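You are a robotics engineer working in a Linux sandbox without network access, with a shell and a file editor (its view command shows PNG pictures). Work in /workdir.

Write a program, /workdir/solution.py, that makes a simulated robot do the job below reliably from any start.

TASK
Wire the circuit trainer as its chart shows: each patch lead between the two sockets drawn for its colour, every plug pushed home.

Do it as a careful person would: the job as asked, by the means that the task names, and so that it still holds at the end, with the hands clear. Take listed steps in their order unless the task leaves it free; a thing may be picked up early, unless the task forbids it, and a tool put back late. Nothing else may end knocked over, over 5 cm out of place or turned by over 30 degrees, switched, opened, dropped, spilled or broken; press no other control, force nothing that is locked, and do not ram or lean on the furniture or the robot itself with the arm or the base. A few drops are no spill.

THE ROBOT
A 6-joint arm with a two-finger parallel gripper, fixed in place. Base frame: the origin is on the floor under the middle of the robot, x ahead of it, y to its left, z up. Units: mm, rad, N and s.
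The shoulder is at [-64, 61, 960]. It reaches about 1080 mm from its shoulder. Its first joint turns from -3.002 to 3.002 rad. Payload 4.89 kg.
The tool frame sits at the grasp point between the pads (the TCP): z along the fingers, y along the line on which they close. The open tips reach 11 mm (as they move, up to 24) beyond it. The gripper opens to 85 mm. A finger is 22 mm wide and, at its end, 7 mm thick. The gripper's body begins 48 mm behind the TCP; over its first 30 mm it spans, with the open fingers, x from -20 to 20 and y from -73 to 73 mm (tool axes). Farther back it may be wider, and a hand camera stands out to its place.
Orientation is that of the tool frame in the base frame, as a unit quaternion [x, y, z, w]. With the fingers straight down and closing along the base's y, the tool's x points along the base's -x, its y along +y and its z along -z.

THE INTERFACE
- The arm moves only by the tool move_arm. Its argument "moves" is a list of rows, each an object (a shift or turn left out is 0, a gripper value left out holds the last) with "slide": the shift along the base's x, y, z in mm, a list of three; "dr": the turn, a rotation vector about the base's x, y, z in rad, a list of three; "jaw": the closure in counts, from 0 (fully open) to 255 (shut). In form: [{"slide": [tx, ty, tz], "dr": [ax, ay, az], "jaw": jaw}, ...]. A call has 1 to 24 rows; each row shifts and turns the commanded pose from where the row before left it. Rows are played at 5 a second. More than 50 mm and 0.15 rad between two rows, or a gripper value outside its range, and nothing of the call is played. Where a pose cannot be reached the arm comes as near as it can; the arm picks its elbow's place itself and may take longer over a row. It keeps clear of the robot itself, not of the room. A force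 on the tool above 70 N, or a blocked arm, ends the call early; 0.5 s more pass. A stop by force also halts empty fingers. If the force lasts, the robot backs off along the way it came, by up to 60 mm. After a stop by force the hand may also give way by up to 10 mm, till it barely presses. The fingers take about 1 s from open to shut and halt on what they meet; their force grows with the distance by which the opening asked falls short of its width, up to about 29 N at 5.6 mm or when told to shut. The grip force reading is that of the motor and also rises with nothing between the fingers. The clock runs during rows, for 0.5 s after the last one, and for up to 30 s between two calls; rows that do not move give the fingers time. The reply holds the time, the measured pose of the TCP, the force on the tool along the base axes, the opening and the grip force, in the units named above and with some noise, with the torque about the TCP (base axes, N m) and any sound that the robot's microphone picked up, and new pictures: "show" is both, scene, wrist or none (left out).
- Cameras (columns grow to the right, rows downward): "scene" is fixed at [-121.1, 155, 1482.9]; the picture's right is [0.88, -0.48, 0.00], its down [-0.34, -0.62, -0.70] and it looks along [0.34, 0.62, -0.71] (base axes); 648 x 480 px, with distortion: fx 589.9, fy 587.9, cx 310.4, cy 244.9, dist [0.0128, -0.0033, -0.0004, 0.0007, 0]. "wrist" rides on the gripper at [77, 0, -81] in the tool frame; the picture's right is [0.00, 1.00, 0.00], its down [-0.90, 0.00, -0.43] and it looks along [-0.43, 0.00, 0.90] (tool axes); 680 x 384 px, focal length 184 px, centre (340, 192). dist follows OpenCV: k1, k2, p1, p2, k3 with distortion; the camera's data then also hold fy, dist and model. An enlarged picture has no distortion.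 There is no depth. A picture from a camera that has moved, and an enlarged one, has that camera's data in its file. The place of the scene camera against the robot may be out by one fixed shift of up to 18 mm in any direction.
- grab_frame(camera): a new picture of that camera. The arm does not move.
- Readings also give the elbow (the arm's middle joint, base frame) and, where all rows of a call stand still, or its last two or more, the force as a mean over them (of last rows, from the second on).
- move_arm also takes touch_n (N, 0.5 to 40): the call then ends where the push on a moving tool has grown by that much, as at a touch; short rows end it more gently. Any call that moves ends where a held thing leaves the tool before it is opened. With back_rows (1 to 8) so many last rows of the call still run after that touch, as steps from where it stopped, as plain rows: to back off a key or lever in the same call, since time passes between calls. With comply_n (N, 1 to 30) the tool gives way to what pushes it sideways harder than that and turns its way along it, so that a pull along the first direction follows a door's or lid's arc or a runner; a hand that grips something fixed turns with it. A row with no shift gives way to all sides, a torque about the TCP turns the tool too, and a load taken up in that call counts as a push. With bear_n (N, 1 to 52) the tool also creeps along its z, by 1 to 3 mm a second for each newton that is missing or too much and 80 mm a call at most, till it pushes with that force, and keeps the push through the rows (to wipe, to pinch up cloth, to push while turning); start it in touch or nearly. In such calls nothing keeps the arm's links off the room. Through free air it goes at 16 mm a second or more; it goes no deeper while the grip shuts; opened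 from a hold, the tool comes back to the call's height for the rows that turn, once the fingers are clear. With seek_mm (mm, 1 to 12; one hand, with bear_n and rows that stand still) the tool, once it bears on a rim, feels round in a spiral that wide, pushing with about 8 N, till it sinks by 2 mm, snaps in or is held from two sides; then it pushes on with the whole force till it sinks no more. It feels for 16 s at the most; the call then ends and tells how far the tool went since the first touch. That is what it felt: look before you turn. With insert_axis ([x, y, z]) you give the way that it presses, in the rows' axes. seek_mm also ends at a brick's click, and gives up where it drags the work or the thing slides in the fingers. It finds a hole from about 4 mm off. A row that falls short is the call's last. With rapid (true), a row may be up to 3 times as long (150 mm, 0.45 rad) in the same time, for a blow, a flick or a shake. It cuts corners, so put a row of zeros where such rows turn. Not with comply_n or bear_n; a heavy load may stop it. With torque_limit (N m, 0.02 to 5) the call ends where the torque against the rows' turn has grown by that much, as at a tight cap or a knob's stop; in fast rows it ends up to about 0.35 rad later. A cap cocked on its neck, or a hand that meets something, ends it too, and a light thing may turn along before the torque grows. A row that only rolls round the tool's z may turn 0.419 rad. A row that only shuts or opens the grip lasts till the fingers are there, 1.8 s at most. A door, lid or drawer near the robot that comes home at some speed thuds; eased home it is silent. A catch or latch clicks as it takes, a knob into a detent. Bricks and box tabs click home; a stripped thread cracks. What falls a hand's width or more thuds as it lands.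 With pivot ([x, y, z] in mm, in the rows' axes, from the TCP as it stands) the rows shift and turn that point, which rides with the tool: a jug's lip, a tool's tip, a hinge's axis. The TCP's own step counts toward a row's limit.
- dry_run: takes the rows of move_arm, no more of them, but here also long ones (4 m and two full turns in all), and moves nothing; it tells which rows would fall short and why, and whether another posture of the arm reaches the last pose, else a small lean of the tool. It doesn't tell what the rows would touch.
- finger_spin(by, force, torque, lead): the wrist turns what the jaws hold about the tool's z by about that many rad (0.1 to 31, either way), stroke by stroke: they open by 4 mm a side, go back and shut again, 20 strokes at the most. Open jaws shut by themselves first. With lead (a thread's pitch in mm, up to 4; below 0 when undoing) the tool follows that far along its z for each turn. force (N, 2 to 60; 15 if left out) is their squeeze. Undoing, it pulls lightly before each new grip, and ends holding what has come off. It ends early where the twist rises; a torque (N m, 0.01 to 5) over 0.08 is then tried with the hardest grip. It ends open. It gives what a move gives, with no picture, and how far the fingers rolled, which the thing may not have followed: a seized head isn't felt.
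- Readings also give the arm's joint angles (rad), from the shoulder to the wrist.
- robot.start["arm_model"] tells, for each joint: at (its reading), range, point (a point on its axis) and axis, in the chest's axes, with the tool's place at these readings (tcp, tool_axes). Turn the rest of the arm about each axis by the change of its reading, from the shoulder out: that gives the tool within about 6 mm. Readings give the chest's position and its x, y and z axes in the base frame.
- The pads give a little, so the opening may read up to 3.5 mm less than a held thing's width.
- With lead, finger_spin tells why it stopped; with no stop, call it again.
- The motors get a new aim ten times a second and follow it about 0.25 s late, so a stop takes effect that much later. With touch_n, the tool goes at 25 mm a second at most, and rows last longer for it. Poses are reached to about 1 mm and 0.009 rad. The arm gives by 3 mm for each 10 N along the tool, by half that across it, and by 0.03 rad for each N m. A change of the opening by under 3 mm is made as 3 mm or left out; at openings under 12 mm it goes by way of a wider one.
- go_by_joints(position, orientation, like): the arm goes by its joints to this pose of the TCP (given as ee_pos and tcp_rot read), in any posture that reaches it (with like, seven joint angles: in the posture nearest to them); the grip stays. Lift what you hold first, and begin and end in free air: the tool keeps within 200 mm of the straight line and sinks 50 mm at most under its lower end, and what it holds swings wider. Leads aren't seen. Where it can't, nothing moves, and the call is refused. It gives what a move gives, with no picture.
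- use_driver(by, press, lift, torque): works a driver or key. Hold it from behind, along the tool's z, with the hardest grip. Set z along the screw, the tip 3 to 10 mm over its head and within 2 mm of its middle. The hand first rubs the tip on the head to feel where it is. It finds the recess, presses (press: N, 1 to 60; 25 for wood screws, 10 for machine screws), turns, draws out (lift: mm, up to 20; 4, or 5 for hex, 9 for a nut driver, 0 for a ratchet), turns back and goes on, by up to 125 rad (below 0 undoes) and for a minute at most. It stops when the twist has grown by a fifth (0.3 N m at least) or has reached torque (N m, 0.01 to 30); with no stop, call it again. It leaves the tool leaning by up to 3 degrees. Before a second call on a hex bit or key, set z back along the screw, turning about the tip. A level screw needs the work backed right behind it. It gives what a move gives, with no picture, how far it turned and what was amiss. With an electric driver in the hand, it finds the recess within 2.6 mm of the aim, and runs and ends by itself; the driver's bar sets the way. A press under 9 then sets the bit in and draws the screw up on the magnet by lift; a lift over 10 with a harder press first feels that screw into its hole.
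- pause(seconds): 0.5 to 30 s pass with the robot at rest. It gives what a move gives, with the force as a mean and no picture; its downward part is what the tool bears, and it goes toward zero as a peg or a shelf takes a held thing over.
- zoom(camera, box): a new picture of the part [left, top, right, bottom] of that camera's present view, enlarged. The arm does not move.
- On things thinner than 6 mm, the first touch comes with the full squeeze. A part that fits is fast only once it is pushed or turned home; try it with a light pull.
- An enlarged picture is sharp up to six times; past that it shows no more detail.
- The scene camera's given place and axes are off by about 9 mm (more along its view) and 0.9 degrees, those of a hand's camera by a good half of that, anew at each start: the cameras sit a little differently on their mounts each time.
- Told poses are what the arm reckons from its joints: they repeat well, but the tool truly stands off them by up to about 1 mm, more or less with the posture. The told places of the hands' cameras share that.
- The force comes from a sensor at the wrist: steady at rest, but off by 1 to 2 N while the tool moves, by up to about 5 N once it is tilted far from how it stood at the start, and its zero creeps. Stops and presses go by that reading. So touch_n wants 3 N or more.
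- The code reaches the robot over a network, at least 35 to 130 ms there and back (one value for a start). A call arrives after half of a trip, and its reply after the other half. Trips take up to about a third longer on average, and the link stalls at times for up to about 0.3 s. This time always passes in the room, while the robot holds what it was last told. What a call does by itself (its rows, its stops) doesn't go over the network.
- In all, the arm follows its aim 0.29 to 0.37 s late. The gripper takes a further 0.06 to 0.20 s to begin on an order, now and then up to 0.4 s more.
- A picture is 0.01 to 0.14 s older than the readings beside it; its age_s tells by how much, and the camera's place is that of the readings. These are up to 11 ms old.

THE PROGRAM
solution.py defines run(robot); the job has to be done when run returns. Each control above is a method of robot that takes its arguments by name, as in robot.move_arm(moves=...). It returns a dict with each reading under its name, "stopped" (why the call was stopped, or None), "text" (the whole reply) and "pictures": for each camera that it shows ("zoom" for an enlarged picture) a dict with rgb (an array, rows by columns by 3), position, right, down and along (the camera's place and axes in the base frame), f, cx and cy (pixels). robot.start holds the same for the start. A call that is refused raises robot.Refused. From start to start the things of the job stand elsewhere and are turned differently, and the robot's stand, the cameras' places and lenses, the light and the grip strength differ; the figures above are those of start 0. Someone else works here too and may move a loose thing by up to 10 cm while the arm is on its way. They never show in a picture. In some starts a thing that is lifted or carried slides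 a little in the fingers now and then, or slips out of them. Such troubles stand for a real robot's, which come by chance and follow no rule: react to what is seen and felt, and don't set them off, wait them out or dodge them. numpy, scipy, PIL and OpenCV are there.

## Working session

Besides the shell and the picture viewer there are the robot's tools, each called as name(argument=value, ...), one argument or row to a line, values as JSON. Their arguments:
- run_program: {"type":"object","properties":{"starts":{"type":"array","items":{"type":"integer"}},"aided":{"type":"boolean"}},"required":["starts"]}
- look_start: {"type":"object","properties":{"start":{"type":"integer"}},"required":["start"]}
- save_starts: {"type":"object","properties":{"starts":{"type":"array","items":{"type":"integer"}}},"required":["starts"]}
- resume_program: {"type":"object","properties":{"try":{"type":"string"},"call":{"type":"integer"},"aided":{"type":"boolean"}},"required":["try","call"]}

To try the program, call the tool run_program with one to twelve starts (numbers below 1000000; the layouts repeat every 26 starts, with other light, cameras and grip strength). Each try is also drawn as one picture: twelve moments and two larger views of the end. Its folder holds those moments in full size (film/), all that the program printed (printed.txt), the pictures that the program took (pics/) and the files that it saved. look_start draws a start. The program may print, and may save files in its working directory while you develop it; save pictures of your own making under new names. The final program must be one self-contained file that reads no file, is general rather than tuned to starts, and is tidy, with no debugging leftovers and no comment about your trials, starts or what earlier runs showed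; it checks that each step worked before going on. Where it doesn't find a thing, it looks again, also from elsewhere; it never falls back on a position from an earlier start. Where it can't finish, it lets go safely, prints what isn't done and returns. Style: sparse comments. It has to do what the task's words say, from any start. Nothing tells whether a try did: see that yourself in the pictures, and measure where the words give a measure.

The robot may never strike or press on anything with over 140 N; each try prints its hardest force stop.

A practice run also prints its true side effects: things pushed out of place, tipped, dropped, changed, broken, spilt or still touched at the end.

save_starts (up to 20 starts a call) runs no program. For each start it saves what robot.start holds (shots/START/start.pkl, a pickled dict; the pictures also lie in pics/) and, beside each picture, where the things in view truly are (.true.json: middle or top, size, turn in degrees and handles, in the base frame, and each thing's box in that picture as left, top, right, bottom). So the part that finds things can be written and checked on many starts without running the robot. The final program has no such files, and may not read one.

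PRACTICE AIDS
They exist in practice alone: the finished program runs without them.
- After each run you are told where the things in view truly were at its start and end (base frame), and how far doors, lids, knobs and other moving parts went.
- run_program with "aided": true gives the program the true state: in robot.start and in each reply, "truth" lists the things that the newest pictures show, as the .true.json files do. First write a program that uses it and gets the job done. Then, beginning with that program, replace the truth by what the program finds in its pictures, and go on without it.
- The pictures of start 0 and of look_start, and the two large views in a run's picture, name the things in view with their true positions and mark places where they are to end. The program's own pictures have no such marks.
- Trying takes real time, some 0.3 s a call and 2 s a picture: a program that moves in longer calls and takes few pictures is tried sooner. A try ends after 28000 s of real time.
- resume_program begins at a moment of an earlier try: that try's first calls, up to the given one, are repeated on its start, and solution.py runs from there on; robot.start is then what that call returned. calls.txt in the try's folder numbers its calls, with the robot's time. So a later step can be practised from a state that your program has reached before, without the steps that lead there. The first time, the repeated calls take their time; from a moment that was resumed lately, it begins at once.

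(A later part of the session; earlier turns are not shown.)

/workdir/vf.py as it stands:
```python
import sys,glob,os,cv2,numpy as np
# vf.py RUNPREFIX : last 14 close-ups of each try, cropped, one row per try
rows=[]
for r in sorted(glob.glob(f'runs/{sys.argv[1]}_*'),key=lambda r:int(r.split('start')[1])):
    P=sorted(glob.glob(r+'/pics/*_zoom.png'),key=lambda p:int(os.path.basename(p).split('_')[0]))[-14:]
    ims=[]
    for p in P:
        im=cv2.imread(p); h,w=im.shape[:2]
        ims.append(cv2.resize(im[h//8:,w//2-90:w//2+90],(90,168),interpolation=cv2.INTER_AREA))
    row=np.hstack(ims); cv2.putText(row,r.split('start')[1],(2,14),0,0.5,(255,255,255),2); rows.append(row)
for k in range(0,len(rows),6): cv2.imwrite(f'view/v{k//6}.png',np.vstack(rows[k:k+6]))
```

View /workdir/view/v0.png

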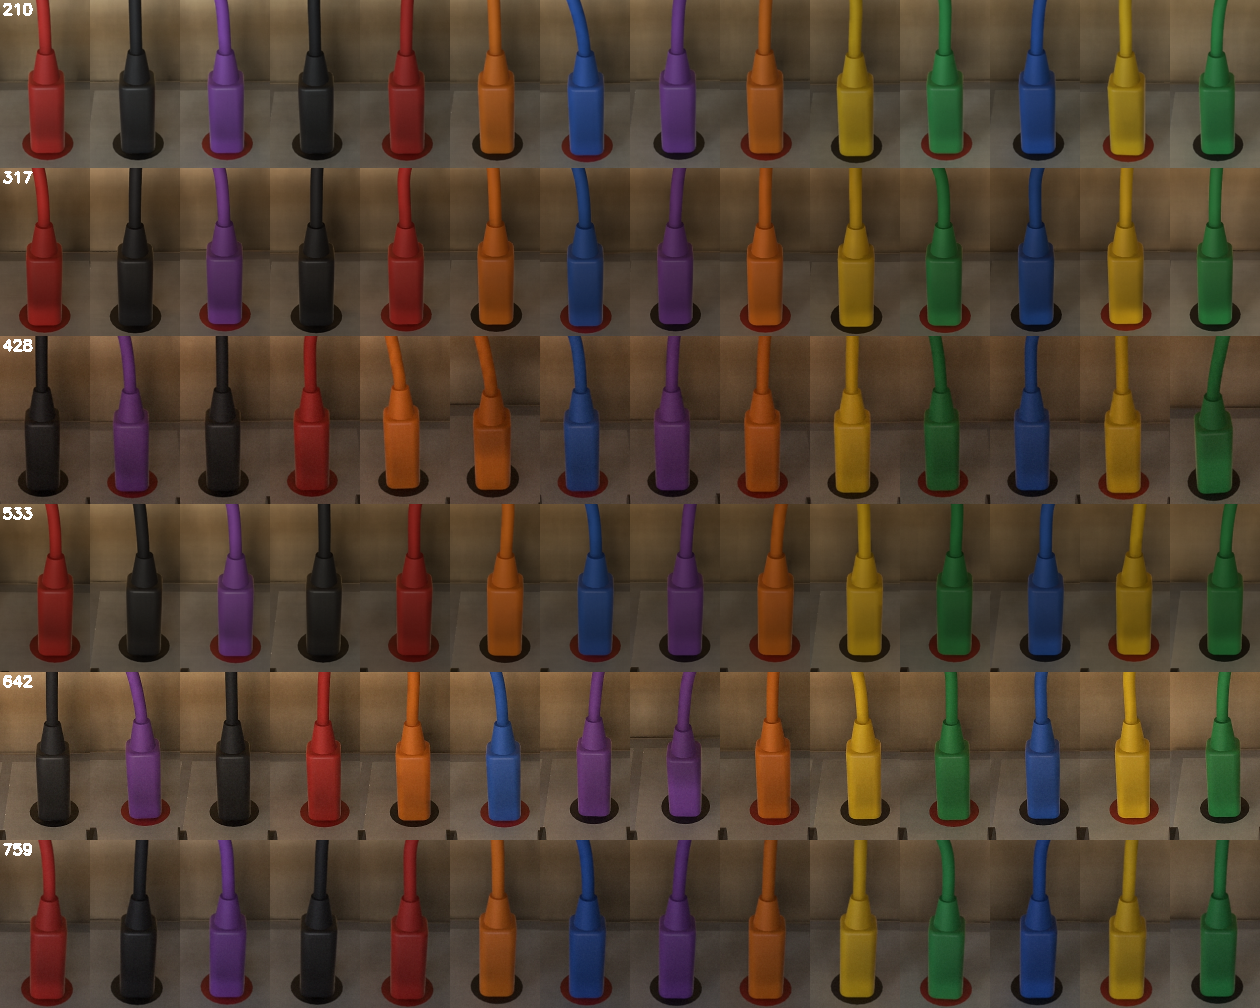

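View /workdir/view/v1.png

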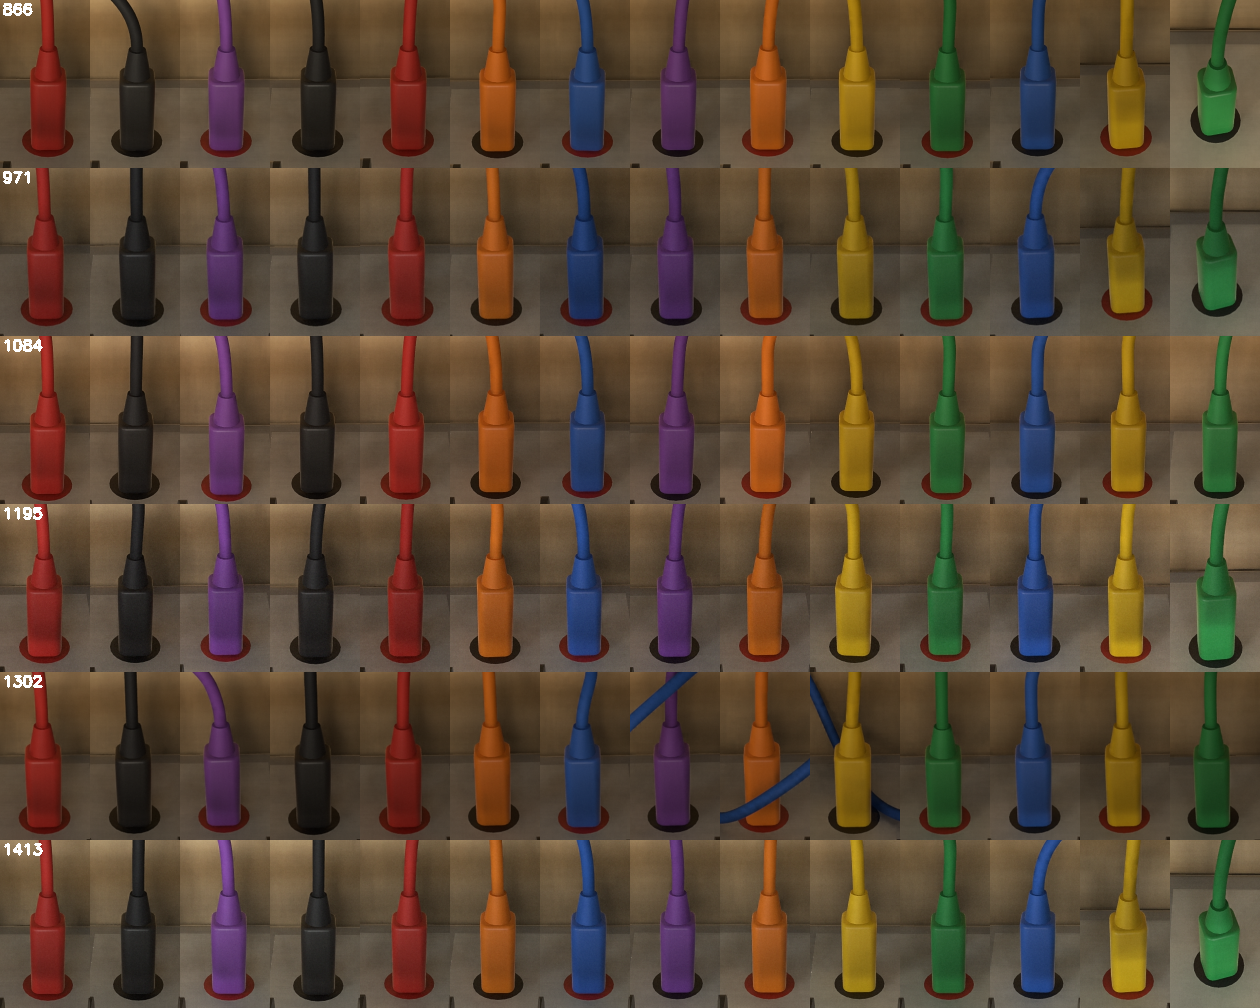

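View /workdir/view/a.png

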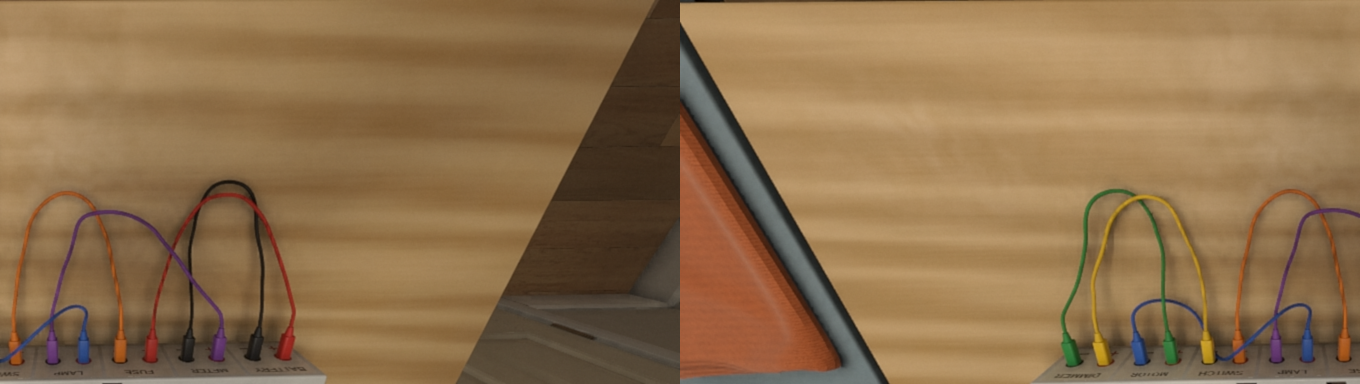

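run_program(
  starts=[2604,5215,7817,10420,13021,15622,18224,20800,23414,26019,28623,31203],
)

```text
start 2604: the program ran to its end; ended at 1010 s after 577 calls; force stops 0; side effects: none; picture: runs/037_start2604/film.png
truly, at the start (base frame, mm): red patch lead middle [334.0, 774.0, 742.0]; red patch plug middle [235.0, 812.0, 745.0], turned 58.0 degrees; red patch plug middle [254.0, 845.0, 745.0], turned 58.0 degrees; orange patch lead middle [130.0, 546.0, 742.0]; orange patch plug middle [80.0, 639.0, 745.0], turned 18.0 degrees; orange patch plug middle [116.0, 651.0, 745.0], turned 19.0 degrees; yellow patch lead middle [205.0, 567.0, 742.0]; yellow patch plug middle [165.0, 665.0, 745.0], turned 12.0 degrees; yellow patch plug middle [202.0, 673.0, 745.0], turned 12.0 degrees; green patch lead middle [50.0, 483.0, 742.0]; green patch plug middle [-32.0, 550.0, 745.0], turned 41.0 degrees; green patch plug middle [-3.0, 575.0, 745.0], turned 41.0 degrees; blue patch lead middle [488.0, 799.0, 742.0]; blue patch plug middle [382.0, 805.0, 745.0], turned 77.0 degrees; blue patch plug middle [391.0, 842.0, 745.0], turned 77.0 degrees; purple patch lead middle [239.0, 691.0, 742.0]
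truly, at the end (base frame, mm): red patch lead middle [70.0, 576.0, 761.0]; red patch plug middle [-50.0, 593.0, 780.0], turned 45.0 degrees; red patch plug middle [49.0, 692.0, 780.0], turned 45.0 degrees; orange patch lead middle [180.0, 682.0, 772.0]; orange patch plug middle [148.0, 791.0, 780.0], turned -135.0 degrees; orange patch plug middle [72.0, 715.0, 780.0], turned -135.0 degrees; yellow patch lead middle [270.0, 789.0, 759.0]; yellow patch plug middle [247.0, 890.0, 780.0], turned 45.0 degrees; yellow patch plug middle [171.0, 814.0, 780.0], turned 45.0 degrees; green patch lead middle [298.0, 801.0, 765.0]; green patch plug middle [270.0, 913.0, 780.0], turned 45.0 degrees; green patch plug middle [197.0, 840.0, 780.0], turned -135.0 degrees; blue patch lead middle [224.0, 743.0, 769.0]; blue patch plug middle [220.0, 863.0, 780.0], turned -124.0 degrees; blue patch plug middle [99.0, 741.0, 780.0], turned 45.0 degrees; purple patch lead middle [127.0, 640.0, 759.0]
All leads are wired as the chart shows, and every plug is home.

start 5215: the program ran to its end; ended at 1061 s after 606 calls; force stops 0; side effects: none; picture: runs/037_start5215/film.png
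truly, at the start (base frame, mm): red patch lead middle [311.0, 683.0, 744.0]; red patch plug middle [262.0, 785.0, 745.0], turned 24.0 degrees; red patch plug middle [292.0, 778.0, 745.0], turned 25.0 degrees; orange patch lead middle [200.0, 531.0, 742.0]; orange patch plug middle [126.0, 606.0, 745.0], turned 35.0 degrees; orange patch plug middle [157.0, 627.0, 746.0], turned 35.0 degrees; yellow patch lead middle [188.0, 630.0, 742.0]; yellow patch plug middle [91.0, 671.0, 745.0], turned 31.0 degrees; yellow patch plug middle [124.0, 691.0, 745.0], turned 31.0 degrees; green patch lead middle [103.0, 401.0, 742.0]; green patch plug middle [29.0, 476.0, 745.0], turned 34.0 degrees; green patch plug middle [60.0, 498.0, 745.0], turned 34.0 degrees; blue patch lead middle [357.0, 768.0, 742.0]; blue patch plug middle [302.0, 855.0, 745.0], turned 23.0 degrees; blue patch plug middle [333.0, 874.0, 745.0], turned 21.0 degrees; purple patch lead middle [252.0, 669.0, 742.0]
truly, at the end (base frame, mm): red patch lead middle [69.0, 575.0, 760.0]; red patch plug middle [-50.0, 593.0, 780.0], turned 45.0 degrees; red patch plug middle [49.0, 692.0, 780.0], turned 45.0 degrees; orange patch lead middle [179.0, 687.0, 776.0]; orange patch plug middle [148.0, 791.0, 780.0], turned 130.0 degrees; orange patch plug middle [72.0, 715.0, 780.0], turned 45.0 degrees; yellow patch lead middle [287.0, 801.0, 760.0]; yellow patch plug middle [171.0, 813.0, 780.0], turned 45.0 degrees; yellow patch plug middle [247.0, 890.0, 780.0], turned 45.0 degrees; green patch lead middle [297.0, 807.0, 767.0]; green patch plug middle [270.0, 913.0, 780.0], turned 45.0 degrees; green patch plug middle [198.0, 840.0, 780.0], turned -4.0 degrees; blue patch lead middle [230.0, 746.0, 771.0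]; blue patch plug middle [220.0, 863.0, 780.0], turned -135.0 degrees; blue patch plug middle [99.0, 741.0, 780.0], turned 45.0 degrees; purple patch lead middle [124.0, 646.0, 767.0]
All leads are wired as the chart shows, and every plug is home.

start 7817: the program ran to its end; ended at 1063 s after 593 calls; force stops 0; side effects: none; picture: runs/037_start7817/film.png
truly, at the start (base frame, mm): red patch lead middle [634.0, 341.0, 742.0]; red patch plug middle [640.0, 447.0, 745.0], turned -14.0 degrees; red patch plug middle [677.0, 438.0, 745.0], turned -14.0 degrees; orange patch lead middle [471.0, 376.0, 744.0]; orange patch plug middle [410.0, 455.0, 745.0], turned 20.0 degrees; orange patch plug middle [443.0, 484.0, 746.0], turned 23.0 degrees; yellow patch lead middle [483.0, 335.0, 747.0]; yellow patch plug middle [474.0, 445.0, 748.0], turned -5.0 degrees; yellow patch plug middle [520.0, 432.0, 747.0], turned -7.0 degrees; green patch lead middle [261.0, 360.0, 742.0]; green patch plug middle [259.0, 467.0, 745.0], turned -9.0 degrees; green patch plug middle [296.0, 461.0, 745.0], turned -9.0 degrees; blue patch lead middle [738.0, 424.0, 742.0]; blue patch plug middle [782.0, 520.0, 745.0], turned -35.0 degrees; blue patch plug middle [813.0, 498.0, 745.0], turned -35.0 degrees; purple patch lead middle [527.0, 381.0, 742.0]
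truly, at the end (base frame, mm): red patch lead middle [353.0, 457.0, 761.0]; red patch plug middle [284.0, 554.0, 780.0], turned 0.0 degrees; red patch plug middle [424.0, 554.0, 780.0], turned 0.0 degrees; orange patch lead middle [503.0, 466.0, 766.0]; orange patch plug middle [564.0, 554.0, 780.0], turned -154.0 degrees; orange patch plug middle [456.0, 554.0, 780.0], turned 0.0 degrees; yellow patch lead middle [677.0, 476.0, 774.0]; yellow patch plug middle [704.0, 554.0, 780.0], turned 162.0 degrees; yellow patch plug middle [596.0, 554.0, 780.0], turned 0.0 degrees; green patch lead middle [687.0, 455.0, 759.0]; green patch plug middle [634.0, 554.0, 780.0], turned 0.0 degrees; green patch plug middle [736.0, 554.0, 780.0], turned 0.0 degrees; blue patch lead middle [585.0, 468.0, 769.0]; blue patch plug middle [666.0, 554.0, 780.0], turned 109.0 degrees; blue patch plug middle [494.0, 554.0, 780.0], turned 0.0 degrees; purple patch lead middle [448.0, 464.0, 763.0]
All leads are wired as the chart shows, and every plug is home.

start 10420: the program ran to its end; ended at 1028 s after 583 calls; force stops 0; side effects: none; picture: runs/037_start10420/film.png
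truly, at the start (base frame, mm): red patch lead middle [342.0, 731.0, 742.0]; red patch plug middle [258.0, 796.0, 745.0], turned 42.0 degrees; red patch plug middle [286.0, 821.0, 745.0], turned 42.0 degrees; orange patch lead middle [207.0, 583.0, 744.0]; orange patch plug middle [116.0, 640.0, 746.0], turned 47.0 degrees; orange patch plug middle [143.0, 667.0, 746.0], turned 47.0 degrees; yellow patch lead middle [181.0, 672.0, 744.0]; yellow patch plug middle [94.0, 734.0, 745.0], turned 38.0 degrees; yellow patch plug middle [124.0, 758.0, 745.0], turned 38.0 degrees; green patch lead middle [5.0, 471.0, 742.0]; green patch plug middle [-63.0, 553.0, 745.0], turned 29.0 degrees; green patch plug middle [-30.0, 571.0, 745.0], turned 29.0 degrees; blue patch lead middle [387.0, 802.0, 742.0]; blue patch plug middle [308.0, 872.0, 745.0], turned 38.0 degrees; blue patch plug middle [338.0, 896.0, 745.0], turned 38.0 degrees; purple patch lead middle [227.0, 686.0, 742.0]
truly, at the end (base frame, mm): red patch lead middle [26.0, 611.0, 767.0]; red patch plug middle [14.0, 727.0, 780.0], turned 45.0 degrees; red patch plug middle [-85.0, 628.0, 780.0], turned -127.0 degrees; orange patch lead middle [147.0, 717.0, 771.0]; orange patch plug middle [113.0, 826.0, 780.0], turned -135.0 degrees; orange patch plug middle [36.0, 750.0, 780.0], turned -179.0 degrees; yellow patch lead middle [212.0, 878.0, 760.0]; yellow patch plug middle [212.0, 925.0, 780.0], turned 45.0 degrees; yellow patch plug middle [135.0, 849.0, 780.0], turned 45.0 degrees; green patch lead middle [247.0, 834.0, 758.0]; green patch plug middle [234.0, 948.0, 780.0], turned 45.0 degrees; green patch plug middle [162.0, 876.0, 780.0], turned -120.0 degrees; blue patch lead middle [187.0, 780.0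, 766.0]; blue patch plug middle [185.0, 898.0, 780.0], turned 173.0 degrees; blue patch plug middle [63.0, 777.0, 780.0], turned 45.0 degrees; purple patch lead middle [88.0, 671.0, 773.0]
All leads are wired as the chart shows, and every plug is home.

start 13021: the program ran to its end; ended at 892 s after 537 calls; force stops 0; side effects: none; picture: runs/037_start13021/film.png
truly, at the start (base frame, mm): red patch lead middle [690.0, 401.0, 742.0]; red patch plug middle [698.0, 507.0, 745.0], turned -15.0 degrees; red patch plug middle [735.0, 497.0, 745.0], turned -15.0 degrees; orange patch lead middle [466.0, 344.0, 743.0]; orange patch plug middle [461.0, 450.0, 746.0], turned -7.0 degrees; orange patch plug middle [499.0, 444.0, 746.0], turned -7.0 degrees; yellow patch lead middle [529.0, 423.0, 742.0]; yellow patch plug middle [475.0, 511.0, 745.0], turned -6.0 degrees; yellow patch plug middle [513.0, 507.0, 745.0], turned -6.0 degrees; green patch lead middle [273.0, 391.0, 742.0]; green patch plug middle [284.0, 497.0, 745.0], turned -16.0 degrees; green patch plug middle [321.0, 486.0, 745.0], turned -16.0 degrees; blue patch lead middle [815.0, 447.0, 742.0]; blue patch plug middle [838.0, 550.0, 745.0], turned -23.0 degrees; blue patch plug middle [873.0, 535.0, 745.0], turned -23.0 degrees; purple patch lead middle [618.0, 406.0, 742.0]
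truly, at the end (base frame, mm): red patch lead middle [402.0, 457.0, 763.0]; red patch plug middle [334.0, 554.0, 780.0], turned 0.0 degrees; red patch plug middle [474.0, 554.0, 780.0], turned 0.0 degrees; orange patch lead middle [570.0, 463.0, 771.0]; orange patch plug middle [506.0, 554.0, 780.0], turned -180.0 degrees; orange patch plug middle [614.0, 554.0, 780.0], turned 20.0 degrees; yellow patch lead middle [731.0, 510.0, 759.0]; yellow patch plug middle [754.0, 554.0, 780.0], turned 0.0 degrees; yellow patch plug middle [646.0, 554.0, 780.0], turned 0.0 degrees; green patch lead middle [733.0, 460.0, 767.0]; green patch plug middle [786.0, 554.0, 780.0], turned 0.0 degrees; green patch plug middle [684.0, 554.0, 780.0], turned -154.0 degrees; blue patch lead middle [632.0, 466.0, 768.0]; blue patch plug middle [716.0, 554.0, 780.0], turned 143.0 degrees; blue patch plug middle [544.0, 554.0, 780.0], turned 0.0 degrees; purple patch lead middle [489.0, 462.0, 763.0]
All leads are wired as the chart shows, and every plug is home.

start 15622: the program ran to its end; ended at 996 s after 580 calls; force stops 0; side effects: none; picture: runs/037_start15622/film.png
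truly, at the start (base frame, mm): red patch lead middle [431.0, 755.0, 742.0]; red patch plug middle [336.0, 803.0, 746.0], turned 53.0 degrees; red patch plug middle [359.0, 833.0, 745.0], turned 53.0 degrees; orange patch lead middle [218.0, 558.0, 742.0]; orange patch plug middle [148.0, 637.0, 745.0], turned 31.0 degrees; orange patch plug middle [180.0, 657.0, 745.0], turned 31.0 degrees; yellow patch lead middle [310.0, 701.0, 742.0]; yellow patch plug middle [205.0, 711.0, 745.0], turned 74.0 degrees; yellow patch plug middle [215.0, 747.0, 745.0], turned 74.0 degrees; green patch lead middle [40.0, 460.0, 742.0]; green patch plug middle [-35.0, 535.0, 745.0], turned 35.0 degrees; green patch plug middle [-4.0, 557.0, 745.0], turned 35.0 degrees; blue patch lead middle [498.0, 882.0, 742.0]; blue patch plug middle [394.0, 899.0, 745.0], turned 71.0 degrees; blue patch plug middle [407.0, 935.0, 745.0], turned 71.0 degrees; purple patch lead middle [327.0, 772.0, 744.0]
truly, at the end (base frame, mm): red patch lead middle [103.0, 614.0, 773.0]; red patch plug middle [85.0, 727.0, 780.0], turned 153.0 degrees; red patch plug middle [-14.0, 628.0, 780.0], turned 45.0 degrees; orange patch lead middle [211.0, 730.0, 765.0]; orange patch plug middle [183.0, 826.0, 780.0], turned 45.0 degrees; orange patch plug middle [107.0, 750.0, 780.0], turned 43.0 degrees; yellow patch lead middle [311.0, 820.0, 772.0]; yellow patch plug middle [206.0, 849.0, 780.0], turned 128.0 degrees; yellow patch plug middle [283.0, 925.0, 780.0], turned -135.0 degrees; green patch lead middle [335.0, 851.0, 759.0]; green patch plug middle [305.0, 948.0, 780.0], turned 45.0 degrees; green patch plug middle [233.0, 876.0, 780.0], turned 45.0 degrees; blue patch lead middle [255.0, 769.0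, 760.0]; blue patch plug middle [134.0, 777.0, 780.0], turned 45.0 degrees; blue patch plug middle [256.0, 898.0, 780.0], turned 45.0 degrees; purple patch lead middle [156.0, 681.0, 758.0]
All leads are wired as the chart shows, and every plug is home.

start 18224: the program ran to its end; ended at 886 s after 533 calls; force stops 0; side effects: none; picture: runs/037_start18224/film.png
truly, at the start (base frame, mm): red patch lead middle [279.0, 687.0, 742.0]; red patch plug middle [231.0, 782.0, 745.0], turned 17.0 degrees; red patch plug middle [267.0, 793.0, 745.0], turned 17.0 degrees; orange patch lead middle [131.0, 589.0, 742.0]; orange patch plug middle [33.0, 627.0, 745.0], turned 58.0 degrees; orange patch plug middle [51.0, 661.0, 745.0], turned 58.0 degrees; yellow patch lead middle [163.0, 611.0, 744.0]; yellow patch plug middle [89.0, 687.0, 746.0], turned 35.0 degrees; yellow patch plug middle [120.0, 707.0, 745.0], turned 33.0 degrees; green patch lead middle [-144.0, 443.0, 742.0]; green patch plug middle [-204.0, 531.0, 745.0], turned 24.0 degrees; green patch plug middle [-169.0, 547.0, 745.0], turned 24.0 degrees; blue patch lead middle [303.0, 810.0, 742.0]; blue patch plug middle [235.0, 891.0, 745.0], turned 30.0 degrees; blue patch plug middle [268.0, 910.0, 745.0], turned 30.0 degrees; purple patch lead middle [203.0, 675.0, 742.0]
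truly, at the end (base frame, mm): red patch lead middle [-7.0, 588.0, 772.0]; red patch plug middle [-22.0, 692.0, 780.0], turned 45.0 degrees; red patch plug middle [-121.0, 593.0, 780.0], turned 55.0 degrees; orange patch lead middle [110.0, 684.0, 758.0]; orange patch plug middle [1.0, 715.0, 780.0], turned 45.0 degrees; orange patch plug middle [77.0, 791.0, 780.0], turned 45.0 degrees; yellow patch lead middle [207.0, 793.0, 765.0]; yellow patch plug middle [176.0, 890.0, 780.0], turned -118.0 degrees; yellow patch plug middle [100.0, 813.0, 780.0], turned 45.0 degrees; green patch lead middle [226.0, 800.0, 766.0]; green patch plug middle [199.0, 913.0, 780.0], turned 45.0 degrees; green patch plug middle [127.0, 840.0, 780.0], turned -135.0 degrees; blue patch lead middle [153.0, 741.0, 773.0]; blue patch plug middle [150.0, 863.0, 780.0], turned -174.0 degrees; blue patch plug middle [28.0, 741.0, 780.0], turned 45.0 degrees; purple patch lead middle [50.0, 633.0, 763.0]
All leads are wired as the chart shows, and every plug is home.

start 20800: the program ran to its end; ended at 1134 s after 633 calls; force stops 0; side effects: none; picture: runs/037_start20800/film.png
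truly, at the start (base frame, mm): red patch lead middle [299.0, 781.0, 744.0]; red patch plug middle [218.0, 845.0, 745.0], turned 42.0 degrees; red patch plug middle [237.0, 870.0, 745.0], turned 40.0 degrees; orange patch lead middle [193.0, 578.0, 742.0]; orange patch plug middle [105.0, 638.0, 745.0], turned 45.0 degrees; orange patch plug middle [132.0, 665.0, 745.0], turned 45.0 degrees; yellow patch lead middle [190.0, 677.0, 742.0]; yellow patch plug middle [90.0, 709.0, 745.0], turned 62.0 degrees; yellow patch plug middle [108.0, 743.0, 745.0], turned 62.0 degrees; green patch lead middle [127.0, 503.0, 742.0]; green patch plug middle [21.0, 509.0, 745.0], turned 76.0 degrees; green patch plug middle [30.0, 546.0, 745.0], turned 76.0 degrees; blue patch lead middle [378.0, 772.0, 742.0]; blue patch plug middle [318.0, 859.0, 745.0], turned 24.0 degrees; blue patch plug middle [353.0, 874.0, 745.0], turned 24.0 degrees; purple patch lead middle [254.0, 749.0, 742.0]
truly, at the end (base frame, mm): red patch lead middle [35.0, 632.0, 768.0]; red patch plug middle [14.0, 727.0, 780.0], turned -4.0 degrees; red patch plug middle [-85.0, 628.0, 780.0], turned 45.0 degrees; orange patch lead middle [144.0, 718.0, 759.0]; orange patch plug middle [36.0, 750.0, 780.0], turned 45.0 degrees; orange patch plug middle [113.0, 826.0, 780.0], turned 45.0 degrees; yellow patch lead middle [242.0, 818.0, 760.0]; yellow patch plug middle [135.0, 849.0, 780.0], turned 45.0 degrees; yellow patch plug middle [212.0, 925.0, 780.0], turned 44.0 degrees; green patch lead middle [271.0, 848.0, 766.0]; green patch plug middle [234.0, 948.0, 780.0], turned 45.0 degrees; green patch plug middle [162.0, 876.0, 780.0], turned -135.0 degrees; blue patch lead middle [187.0, 778.0, 766.0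]; blue patch plug middle [185.0, 898.0, 780.0], turned 20.0 degrees; blue patch plug middle [63.0, 777.0, 780.0], turned 45.0 degrees; purple patch lead middle [92.0, 674.0, 768.0]
All leads are wired as the chart shows, and every plug is home.

start 23414: the program ran to its end; ended at 1104 s after 610 calls; force stops 0; side effects: none; picture: runs/037_start23414/film.png
truly, at the start (base frame, mm): red patch lead middle [310.0, 765.0, 742.0]; red patch plug middle [228.0, 833.0, 745.0], turned 40.0 degrees; red patch plug middle [257.0, 857.0, 745.0], turned 40.0 degrees; orange patch lead middle [126.0, 632.0, 742.0]; orange patch plug middle [38.0, 678.0, 745.0], turned 48.0 degrees; orange patch plug middle [53.0, 715.0, 745.0], turned 50.0 degrees; yellow patch lead middle [156.0, 648.0, 744.0]; yellow patch plug middle [90.0, 733.0, 746.0], turned 30.0 degrees; yellow patch plug middle [126.0, 749.0, 745.0], turned 28.0 degrees; green patch lead middle [-7.0, 526.0, 742.0]; green patch plug middle [-113.0, 536.0, 745.0], turned 74.0 degrees; green patch plug middle [-103.0, 573.0, 745.0], turned 74.0 degrees; blue patch lead middle [348.0, 862.0, 742.0]; blue patch plug middle [260.0, 920.0, 745.0], turned 47.0 degrees; blue patch plug middle [286.0, 948.0, 745.0], turned 47.0 degrees; purple patch lead middle [261.0, 646.0, 742.0]
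truly, at the end (base frame, mm): red patch lead middle [25.0, 606.0, 763.0]; red patch plug middle [14.0, 727.0, 780.0], turned 45.0 degrees; red patch plug middle [-85.0, 628.0, 780.0], turned -135.0 degrees; orange patch lead middle [133.0, 721.0, 766.0]; orange patch plug middle [113.0, 826.0, 780.0], turned 44.0 degrees; orange patch plug middle [36.0, 750.0, 780.0], turned 45.0 degrees; yellow patch lead middle [238.0, 835.0, 759.0]; yellow patch plug middle [212.0, 925.0, 780.0], turned 45.0 degrees; yellow patch plug middle [136.0, 849.0, 780.0], turned 45.0 degrees; green patch lead middle [264.0, 843.0, 767.0]; green patch plug middle [234.0, 948.0, 780.0], turned 45.0 degrees; green patch plug middle [162.0, 876.0, 780.0], turned -124.0 degrees; blue patch lead middle [189.0, 778.0, 768.0]; blue patch plug middle [185.0, 898.0, 780.0], turned 169.0 degrees; blue patch plug middle [63.0, 777.0, 780.0], turned 45.0 degrees; purple patch lead middle [94.0, 679.0, 760.0]
All leads are wired as the chart shows, and every plug is home.

start 26019: the program ran to its end; ended at 949 s after 556 calls; force stops 0; side effects: none; picture: runs/037_start26019/film.png
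truly, at the start (base frame, mm): red patch lead middle [322.0, 741.0, 742.0]; red patch plug middle [247.0, 818.0, 745.0], turned 34.0 degrees; red patch plug middle [279.0, 839.0, 745.0], turned 34.0 degrees; orange patch lead middle [147.0, 580.0, 742.0]; orange patch plug middle [66.0, 649.0, 745.0], turned 39.0 degrees; orange patch plug middle [96.0, 673.0, 745.0], turned 39.0 degrees; yellow patch lead middle [170.0, 685.0, 742.0]; yellow patch plug middle [78.0, 740.0, 745.0], turned 50.0 degrees; yellow patch plug middle [105.0, 767.0, 745.0], turned 50.0 degrees; green patch lead middle [-28.0, 466.0, 742.0]; green patch plug middle [-104.0, 540.0, 745.0], turned 35.0 degrees; green patch plug middle [-73.0, 562.0, 745.0], turned 35.0 degrees; blue patch lead middle [358.0, 834.0, 742.0]; blue patch plug middle [293.0, 918.0, 745.0], turned 27.0 degrees; blue patch plug middle [327.0, 935.0, 745.0], turned 27.0 degrees; purple patch lead middle [243.0, 662.0, 744.0]
truly, at the end (base frame, mm): red patch lead middle [22.0, 610.0, 771.0]; red patch plug middle [14.0, 727.0, 780.0], turned 45.0 degrees; red patch plug middle [-85.0, 628.0, 780.0], turned 176.0 degrees; orange patch lead middle [133.0, 721.0, 766.0]; orange patch plug middle [113.0, 826.0, 780.0], turned -138.0 degrees; orange patch plug middle [36.0, 750.0, 780.0], turned 45.0 degrees; yellow patch lead middle [241.0, 843.0, 761.0]; yellow patch plug middle [212.0, 925.0, 780.0], turned 45.0 degrees; yellow patch plug middle [135.0, 849.0, 780.0], turned 45.0 degrees; green patch lead middle [263.0, 842.0, 768.0]; green patch plug middle [234.0, 948.0, 780.0], turned 45.0 degrees; green patch plug middle [162.0, 876.0, 780.0], turned -128.0 degrees; blue patch lead middle [189.0, 777.0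, 768.0]; blue patch plug middle [185.0, 898.0, 780.0], turned -133.0 degrees; blue patch plug middle [63.0, 777.0, 780.0], turned 45.0 degrees; purple patch lead middle [94.0, 679.0, 761.0]
All leads are wired as the chart shows, and every plug is home.

start 28623: the program ran to its end; ended at 989 s after 560 calls; force stops 0; side effects: none; picture: runs/037_start28623/film.png
truly, at the start (base frame, mm): red patch lead middle [324.0, -530.0, 742.0]; red patch plug middle [426.0, -558.0, 745.0], turned -114.0 degrees; red patch plug middle [410.0, -592.0, 745.0], turned -114.0 degrees; orange patch lead middle [497.0, -335.0, 742.0]; orange patch plug middle [589.0, -388.0, 745.0], turned -130.0 degrees; orange patch plug middle [565.0, -417.0, 745.0], turned -130.0 degrees; yellow patch lead middle [428.0, -439.0, 743.0]; yellow patch plug middle [534.0, -448.0, 745.0], turned -110.0 degrees; yellow patch plug middle [522.0, -489.0, 745.0], turned -104.0 degrees; green patch lead middle [736.0, -191.0, 742.0]; green patch plug middle [770.0, -292.0, 745.0], turned -171.0 degrees; green patch plug middle [733.0, -297.0, 745.0], turned -171.0 degrees; blue patch lead middle [192.0, -543.0, 742.0]; blue patch plug middle [297.0, -552.0, 745.0], turned -105.0 degrees; blue patch plug middle [287.0, -589.0, 745.0], turned -105.0 degrees; purple patch lead middle [415.0, -435.0, 745.0]
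truly, at the end (base frame, mm): red patch lead middle [604.0, -332.0, 771.0]; red patch plug middle [623.0, -445.0, 780.0], turned -166.0 degrees; red patch plug middle [722.0, -346.0, 780.0], turned -135.0 degrees; orange patch lead middle [493.0, -434.0, 759.0]; orange patch plug middle [600.0, -467.0, 780.0], turned -135.0 degrees; orange patch plug middle [524.0, -544.0, 780.0], turned -135.0 degrees; yellow patch lead middle [394.0, -540.0, 770.0]; yellow patch plug middle [424.0, -643.0, 780.0], turned 174.0 degrees; yellow patch plug middle [501.0, -566.0, 780.0], turned -135.0 degrees; green patch lead middle [374.0, -561.0, 766.0]; green patch plug middle [402.0, -665.0, 780.0], turned -135.0 degrees; green patch plug middle [474.0, -593.0, 780.0], turned 111.0 degrees; blue patch lead middle [448.0, -495.0, 766.0]; blue patch plug middle [451.0, -616.0, 780.0], turned 46.0 degrees; blue patch plug middle [573.0, -494.0, 780.0], turned -135.0 degrees; purple patch lead middle [545.0, -392.0, 762.0]
All leads are wired as the chart shows, and every plug is home.

start 31203: the program ran to its end; ended at 1038 s after 579 calls; force stops 0; side effects: none; picture: runs/037_start31203/film.png
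truly, at the start (base frame, mm): red patch lead middle [266.0, 711.0, 742.0]; red patch plug middle [202.0, 796.0, 745.0], turned 27.0 degrees; red patch plug middle [236.0, 813.0, 745.0], turned 27.0 degrees; orange patch lead middle [124.0, 598.0, 743.0]; orange patch plug middle [21.0, 640.0, 745.0], turned 59.0 degrees; orange patch plug middle [50.0, 666.0, 745.0], turned 60.0 degrees; yellow patch lead middle [171.0, 627.0, 744.0]; yellow patch plug middle [92.0, 695.0, 745.0], turned 43.0 degrees; yellow patch plug middle [115.0, 716.0, 745.0], turned 40.0 degrees; green patch lead middle [65.0, 394.0, 742.0]; green patch plug middle [-16.0, 462.0, 745.0], turned 40.0 degrees; green patch plug middle [14.0, 487.0, 745.0], turned 40.0 degrees; blue patch lead middle [385.0, 733.0, 742.0]; blue patch plug middle [294.0, 786.0, 745.0], turned 50.0 degrees; blue patch plug middle [319.0, 815.0, 745.0], turned 50.0 degrees; purple patch lead middle [237.0, 651.0, 742.0]
truly, at the end (base frame, mm): red patch lead middle [-4.0, 580.0, 767.0]; red patch plug middle [-22.0, 692.0, 780.0], turned 29.0 degrees; red patch plug middle [-121.0, 593.0, 780.0], turned 45.0 degrees; orange patch lead middle [110.0, 684.0, 759.0]; orange patch plug middle [1.0, 715.0, 780.0], turned 45.0 degrees; orange patch plug middle [77.0, 791.0, 780.0], turned 45.0 degrees; yellow patch lead middle [206.0, 792.0, 765.0]; yellow patch plug middle [176.0, 890.0, 780.0], turned 93.0 degrees; yellow patch plug middle [100.0, 814.0, 780.0], turned 45.0 degrees; green patch lead middle [228.0, 807.0, 767.0]; green patch plug middle [199.0, 913.0, 780.0], turned 45.0 degrees; green patch plug middle [127.0, 840.0, 780.0], turned 26.0 degrees; blue patch lead middle [153.0, 741.0, 775.0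]; blue patch plug middle [149.0, 863.0, 780.0], turned 51.0 degrees; blue patch plug middle [28.0, 741.0, 780.0], turned 45.0 degrees; purple patch lead middle [55.0, 636.0, 765.0]
All leads are wired as the chart shows, and every plug is home.
```

```bash
cd /workdir; python3 vf.py 037; head -5 runs/037_start20800/calls.txt; cut -d' ' -f4- runs/03[67]_*/calls.txt | sort | uniq -c | sort -rn | head; cat runs/037_start20800/pics/$(ls runs/037_start20800/pics | grep zoom.json | tail -1) | head -c 900; echo; for r in runs/03[67]_*; do cmp -s $r/solution.py solution.py || echo differs $r; done; md5sum solution.py
```

```text
1 0.1 s grab_frame
2 5.3 s move_arm
3 5.4 s grab_frame
4 7.6 s move_arm
5 7.7 s grab_frame
   9232 move_arm
   4444 zoom
    173 grab_frame
{"position": [335.1, 844.7, 887.7], "right": [-0.709, -0.7052, -0.0047], "down": [-0.4436, 0.4409, 0.7803], "along": [-0.5482, 0.5552, -0.6255], "f": 1105.9, "cx": 331.0, "cy": 222.0, "age_s": 0.051}
678399420ded4bc7093fd7eb37c36f53  solution.py
```

View /workdir/view/v0.png

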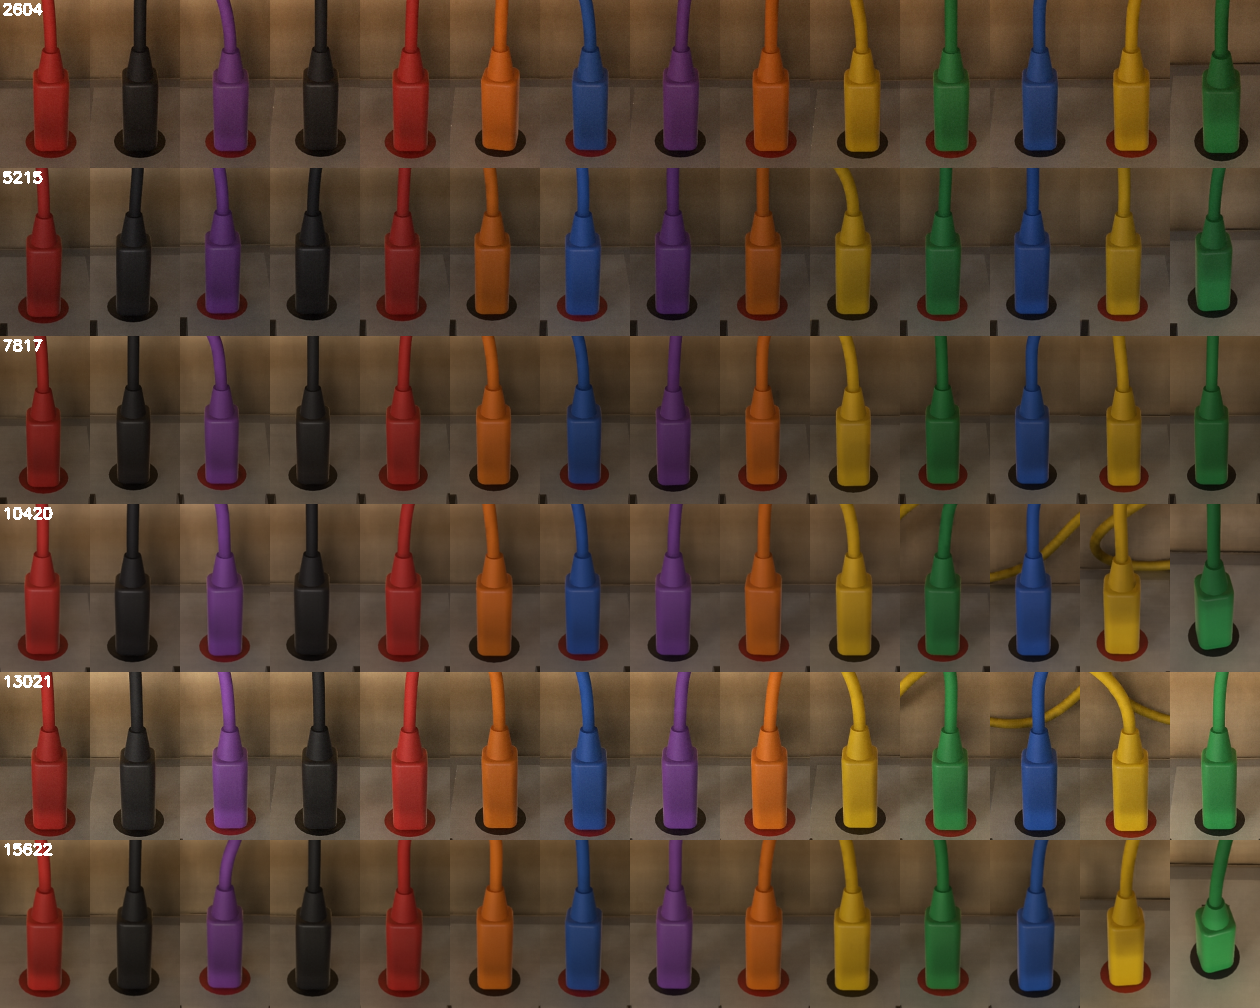

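View /workdir/view/v1.png

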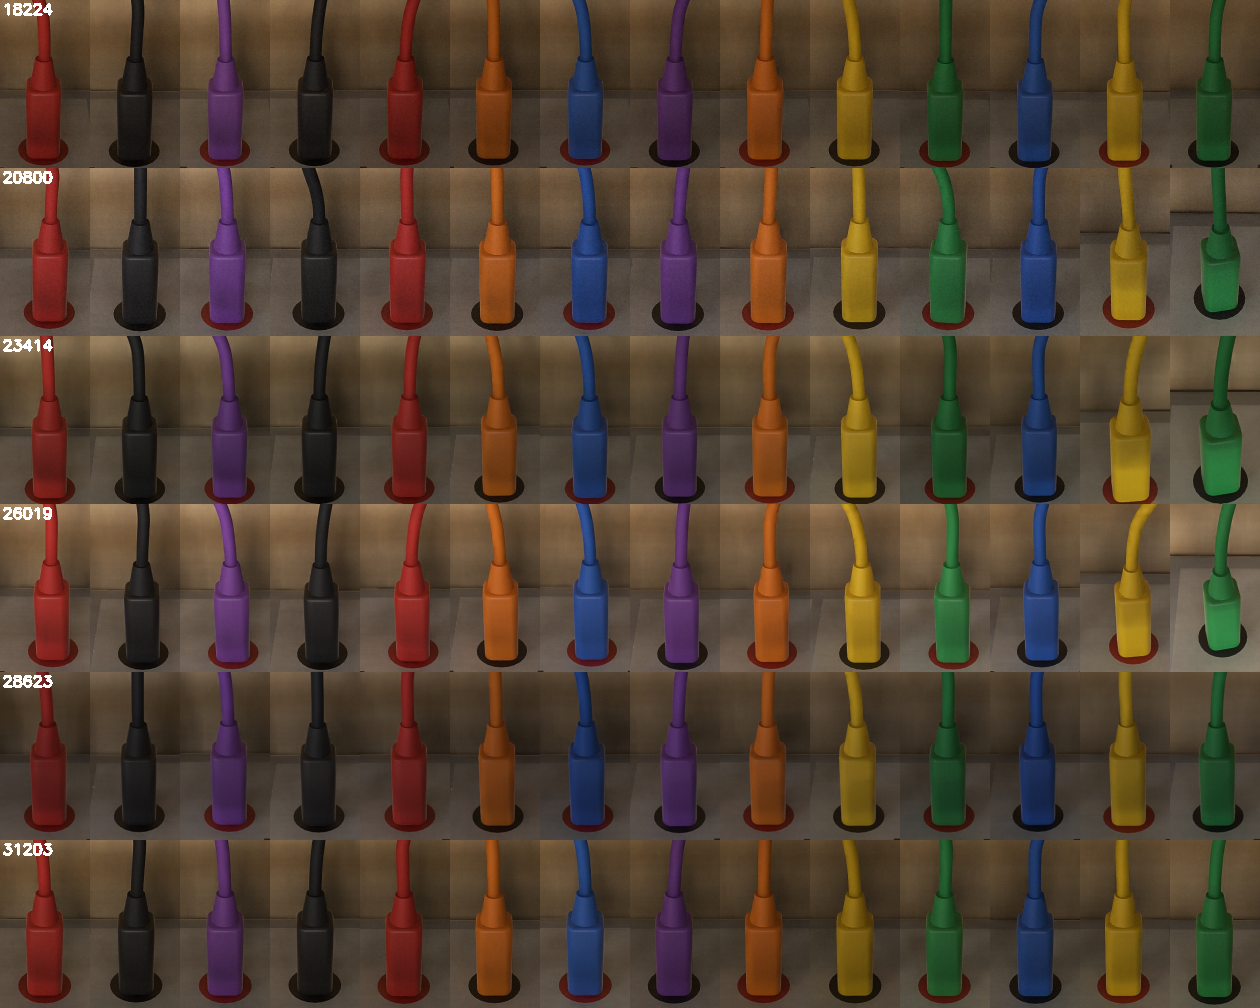

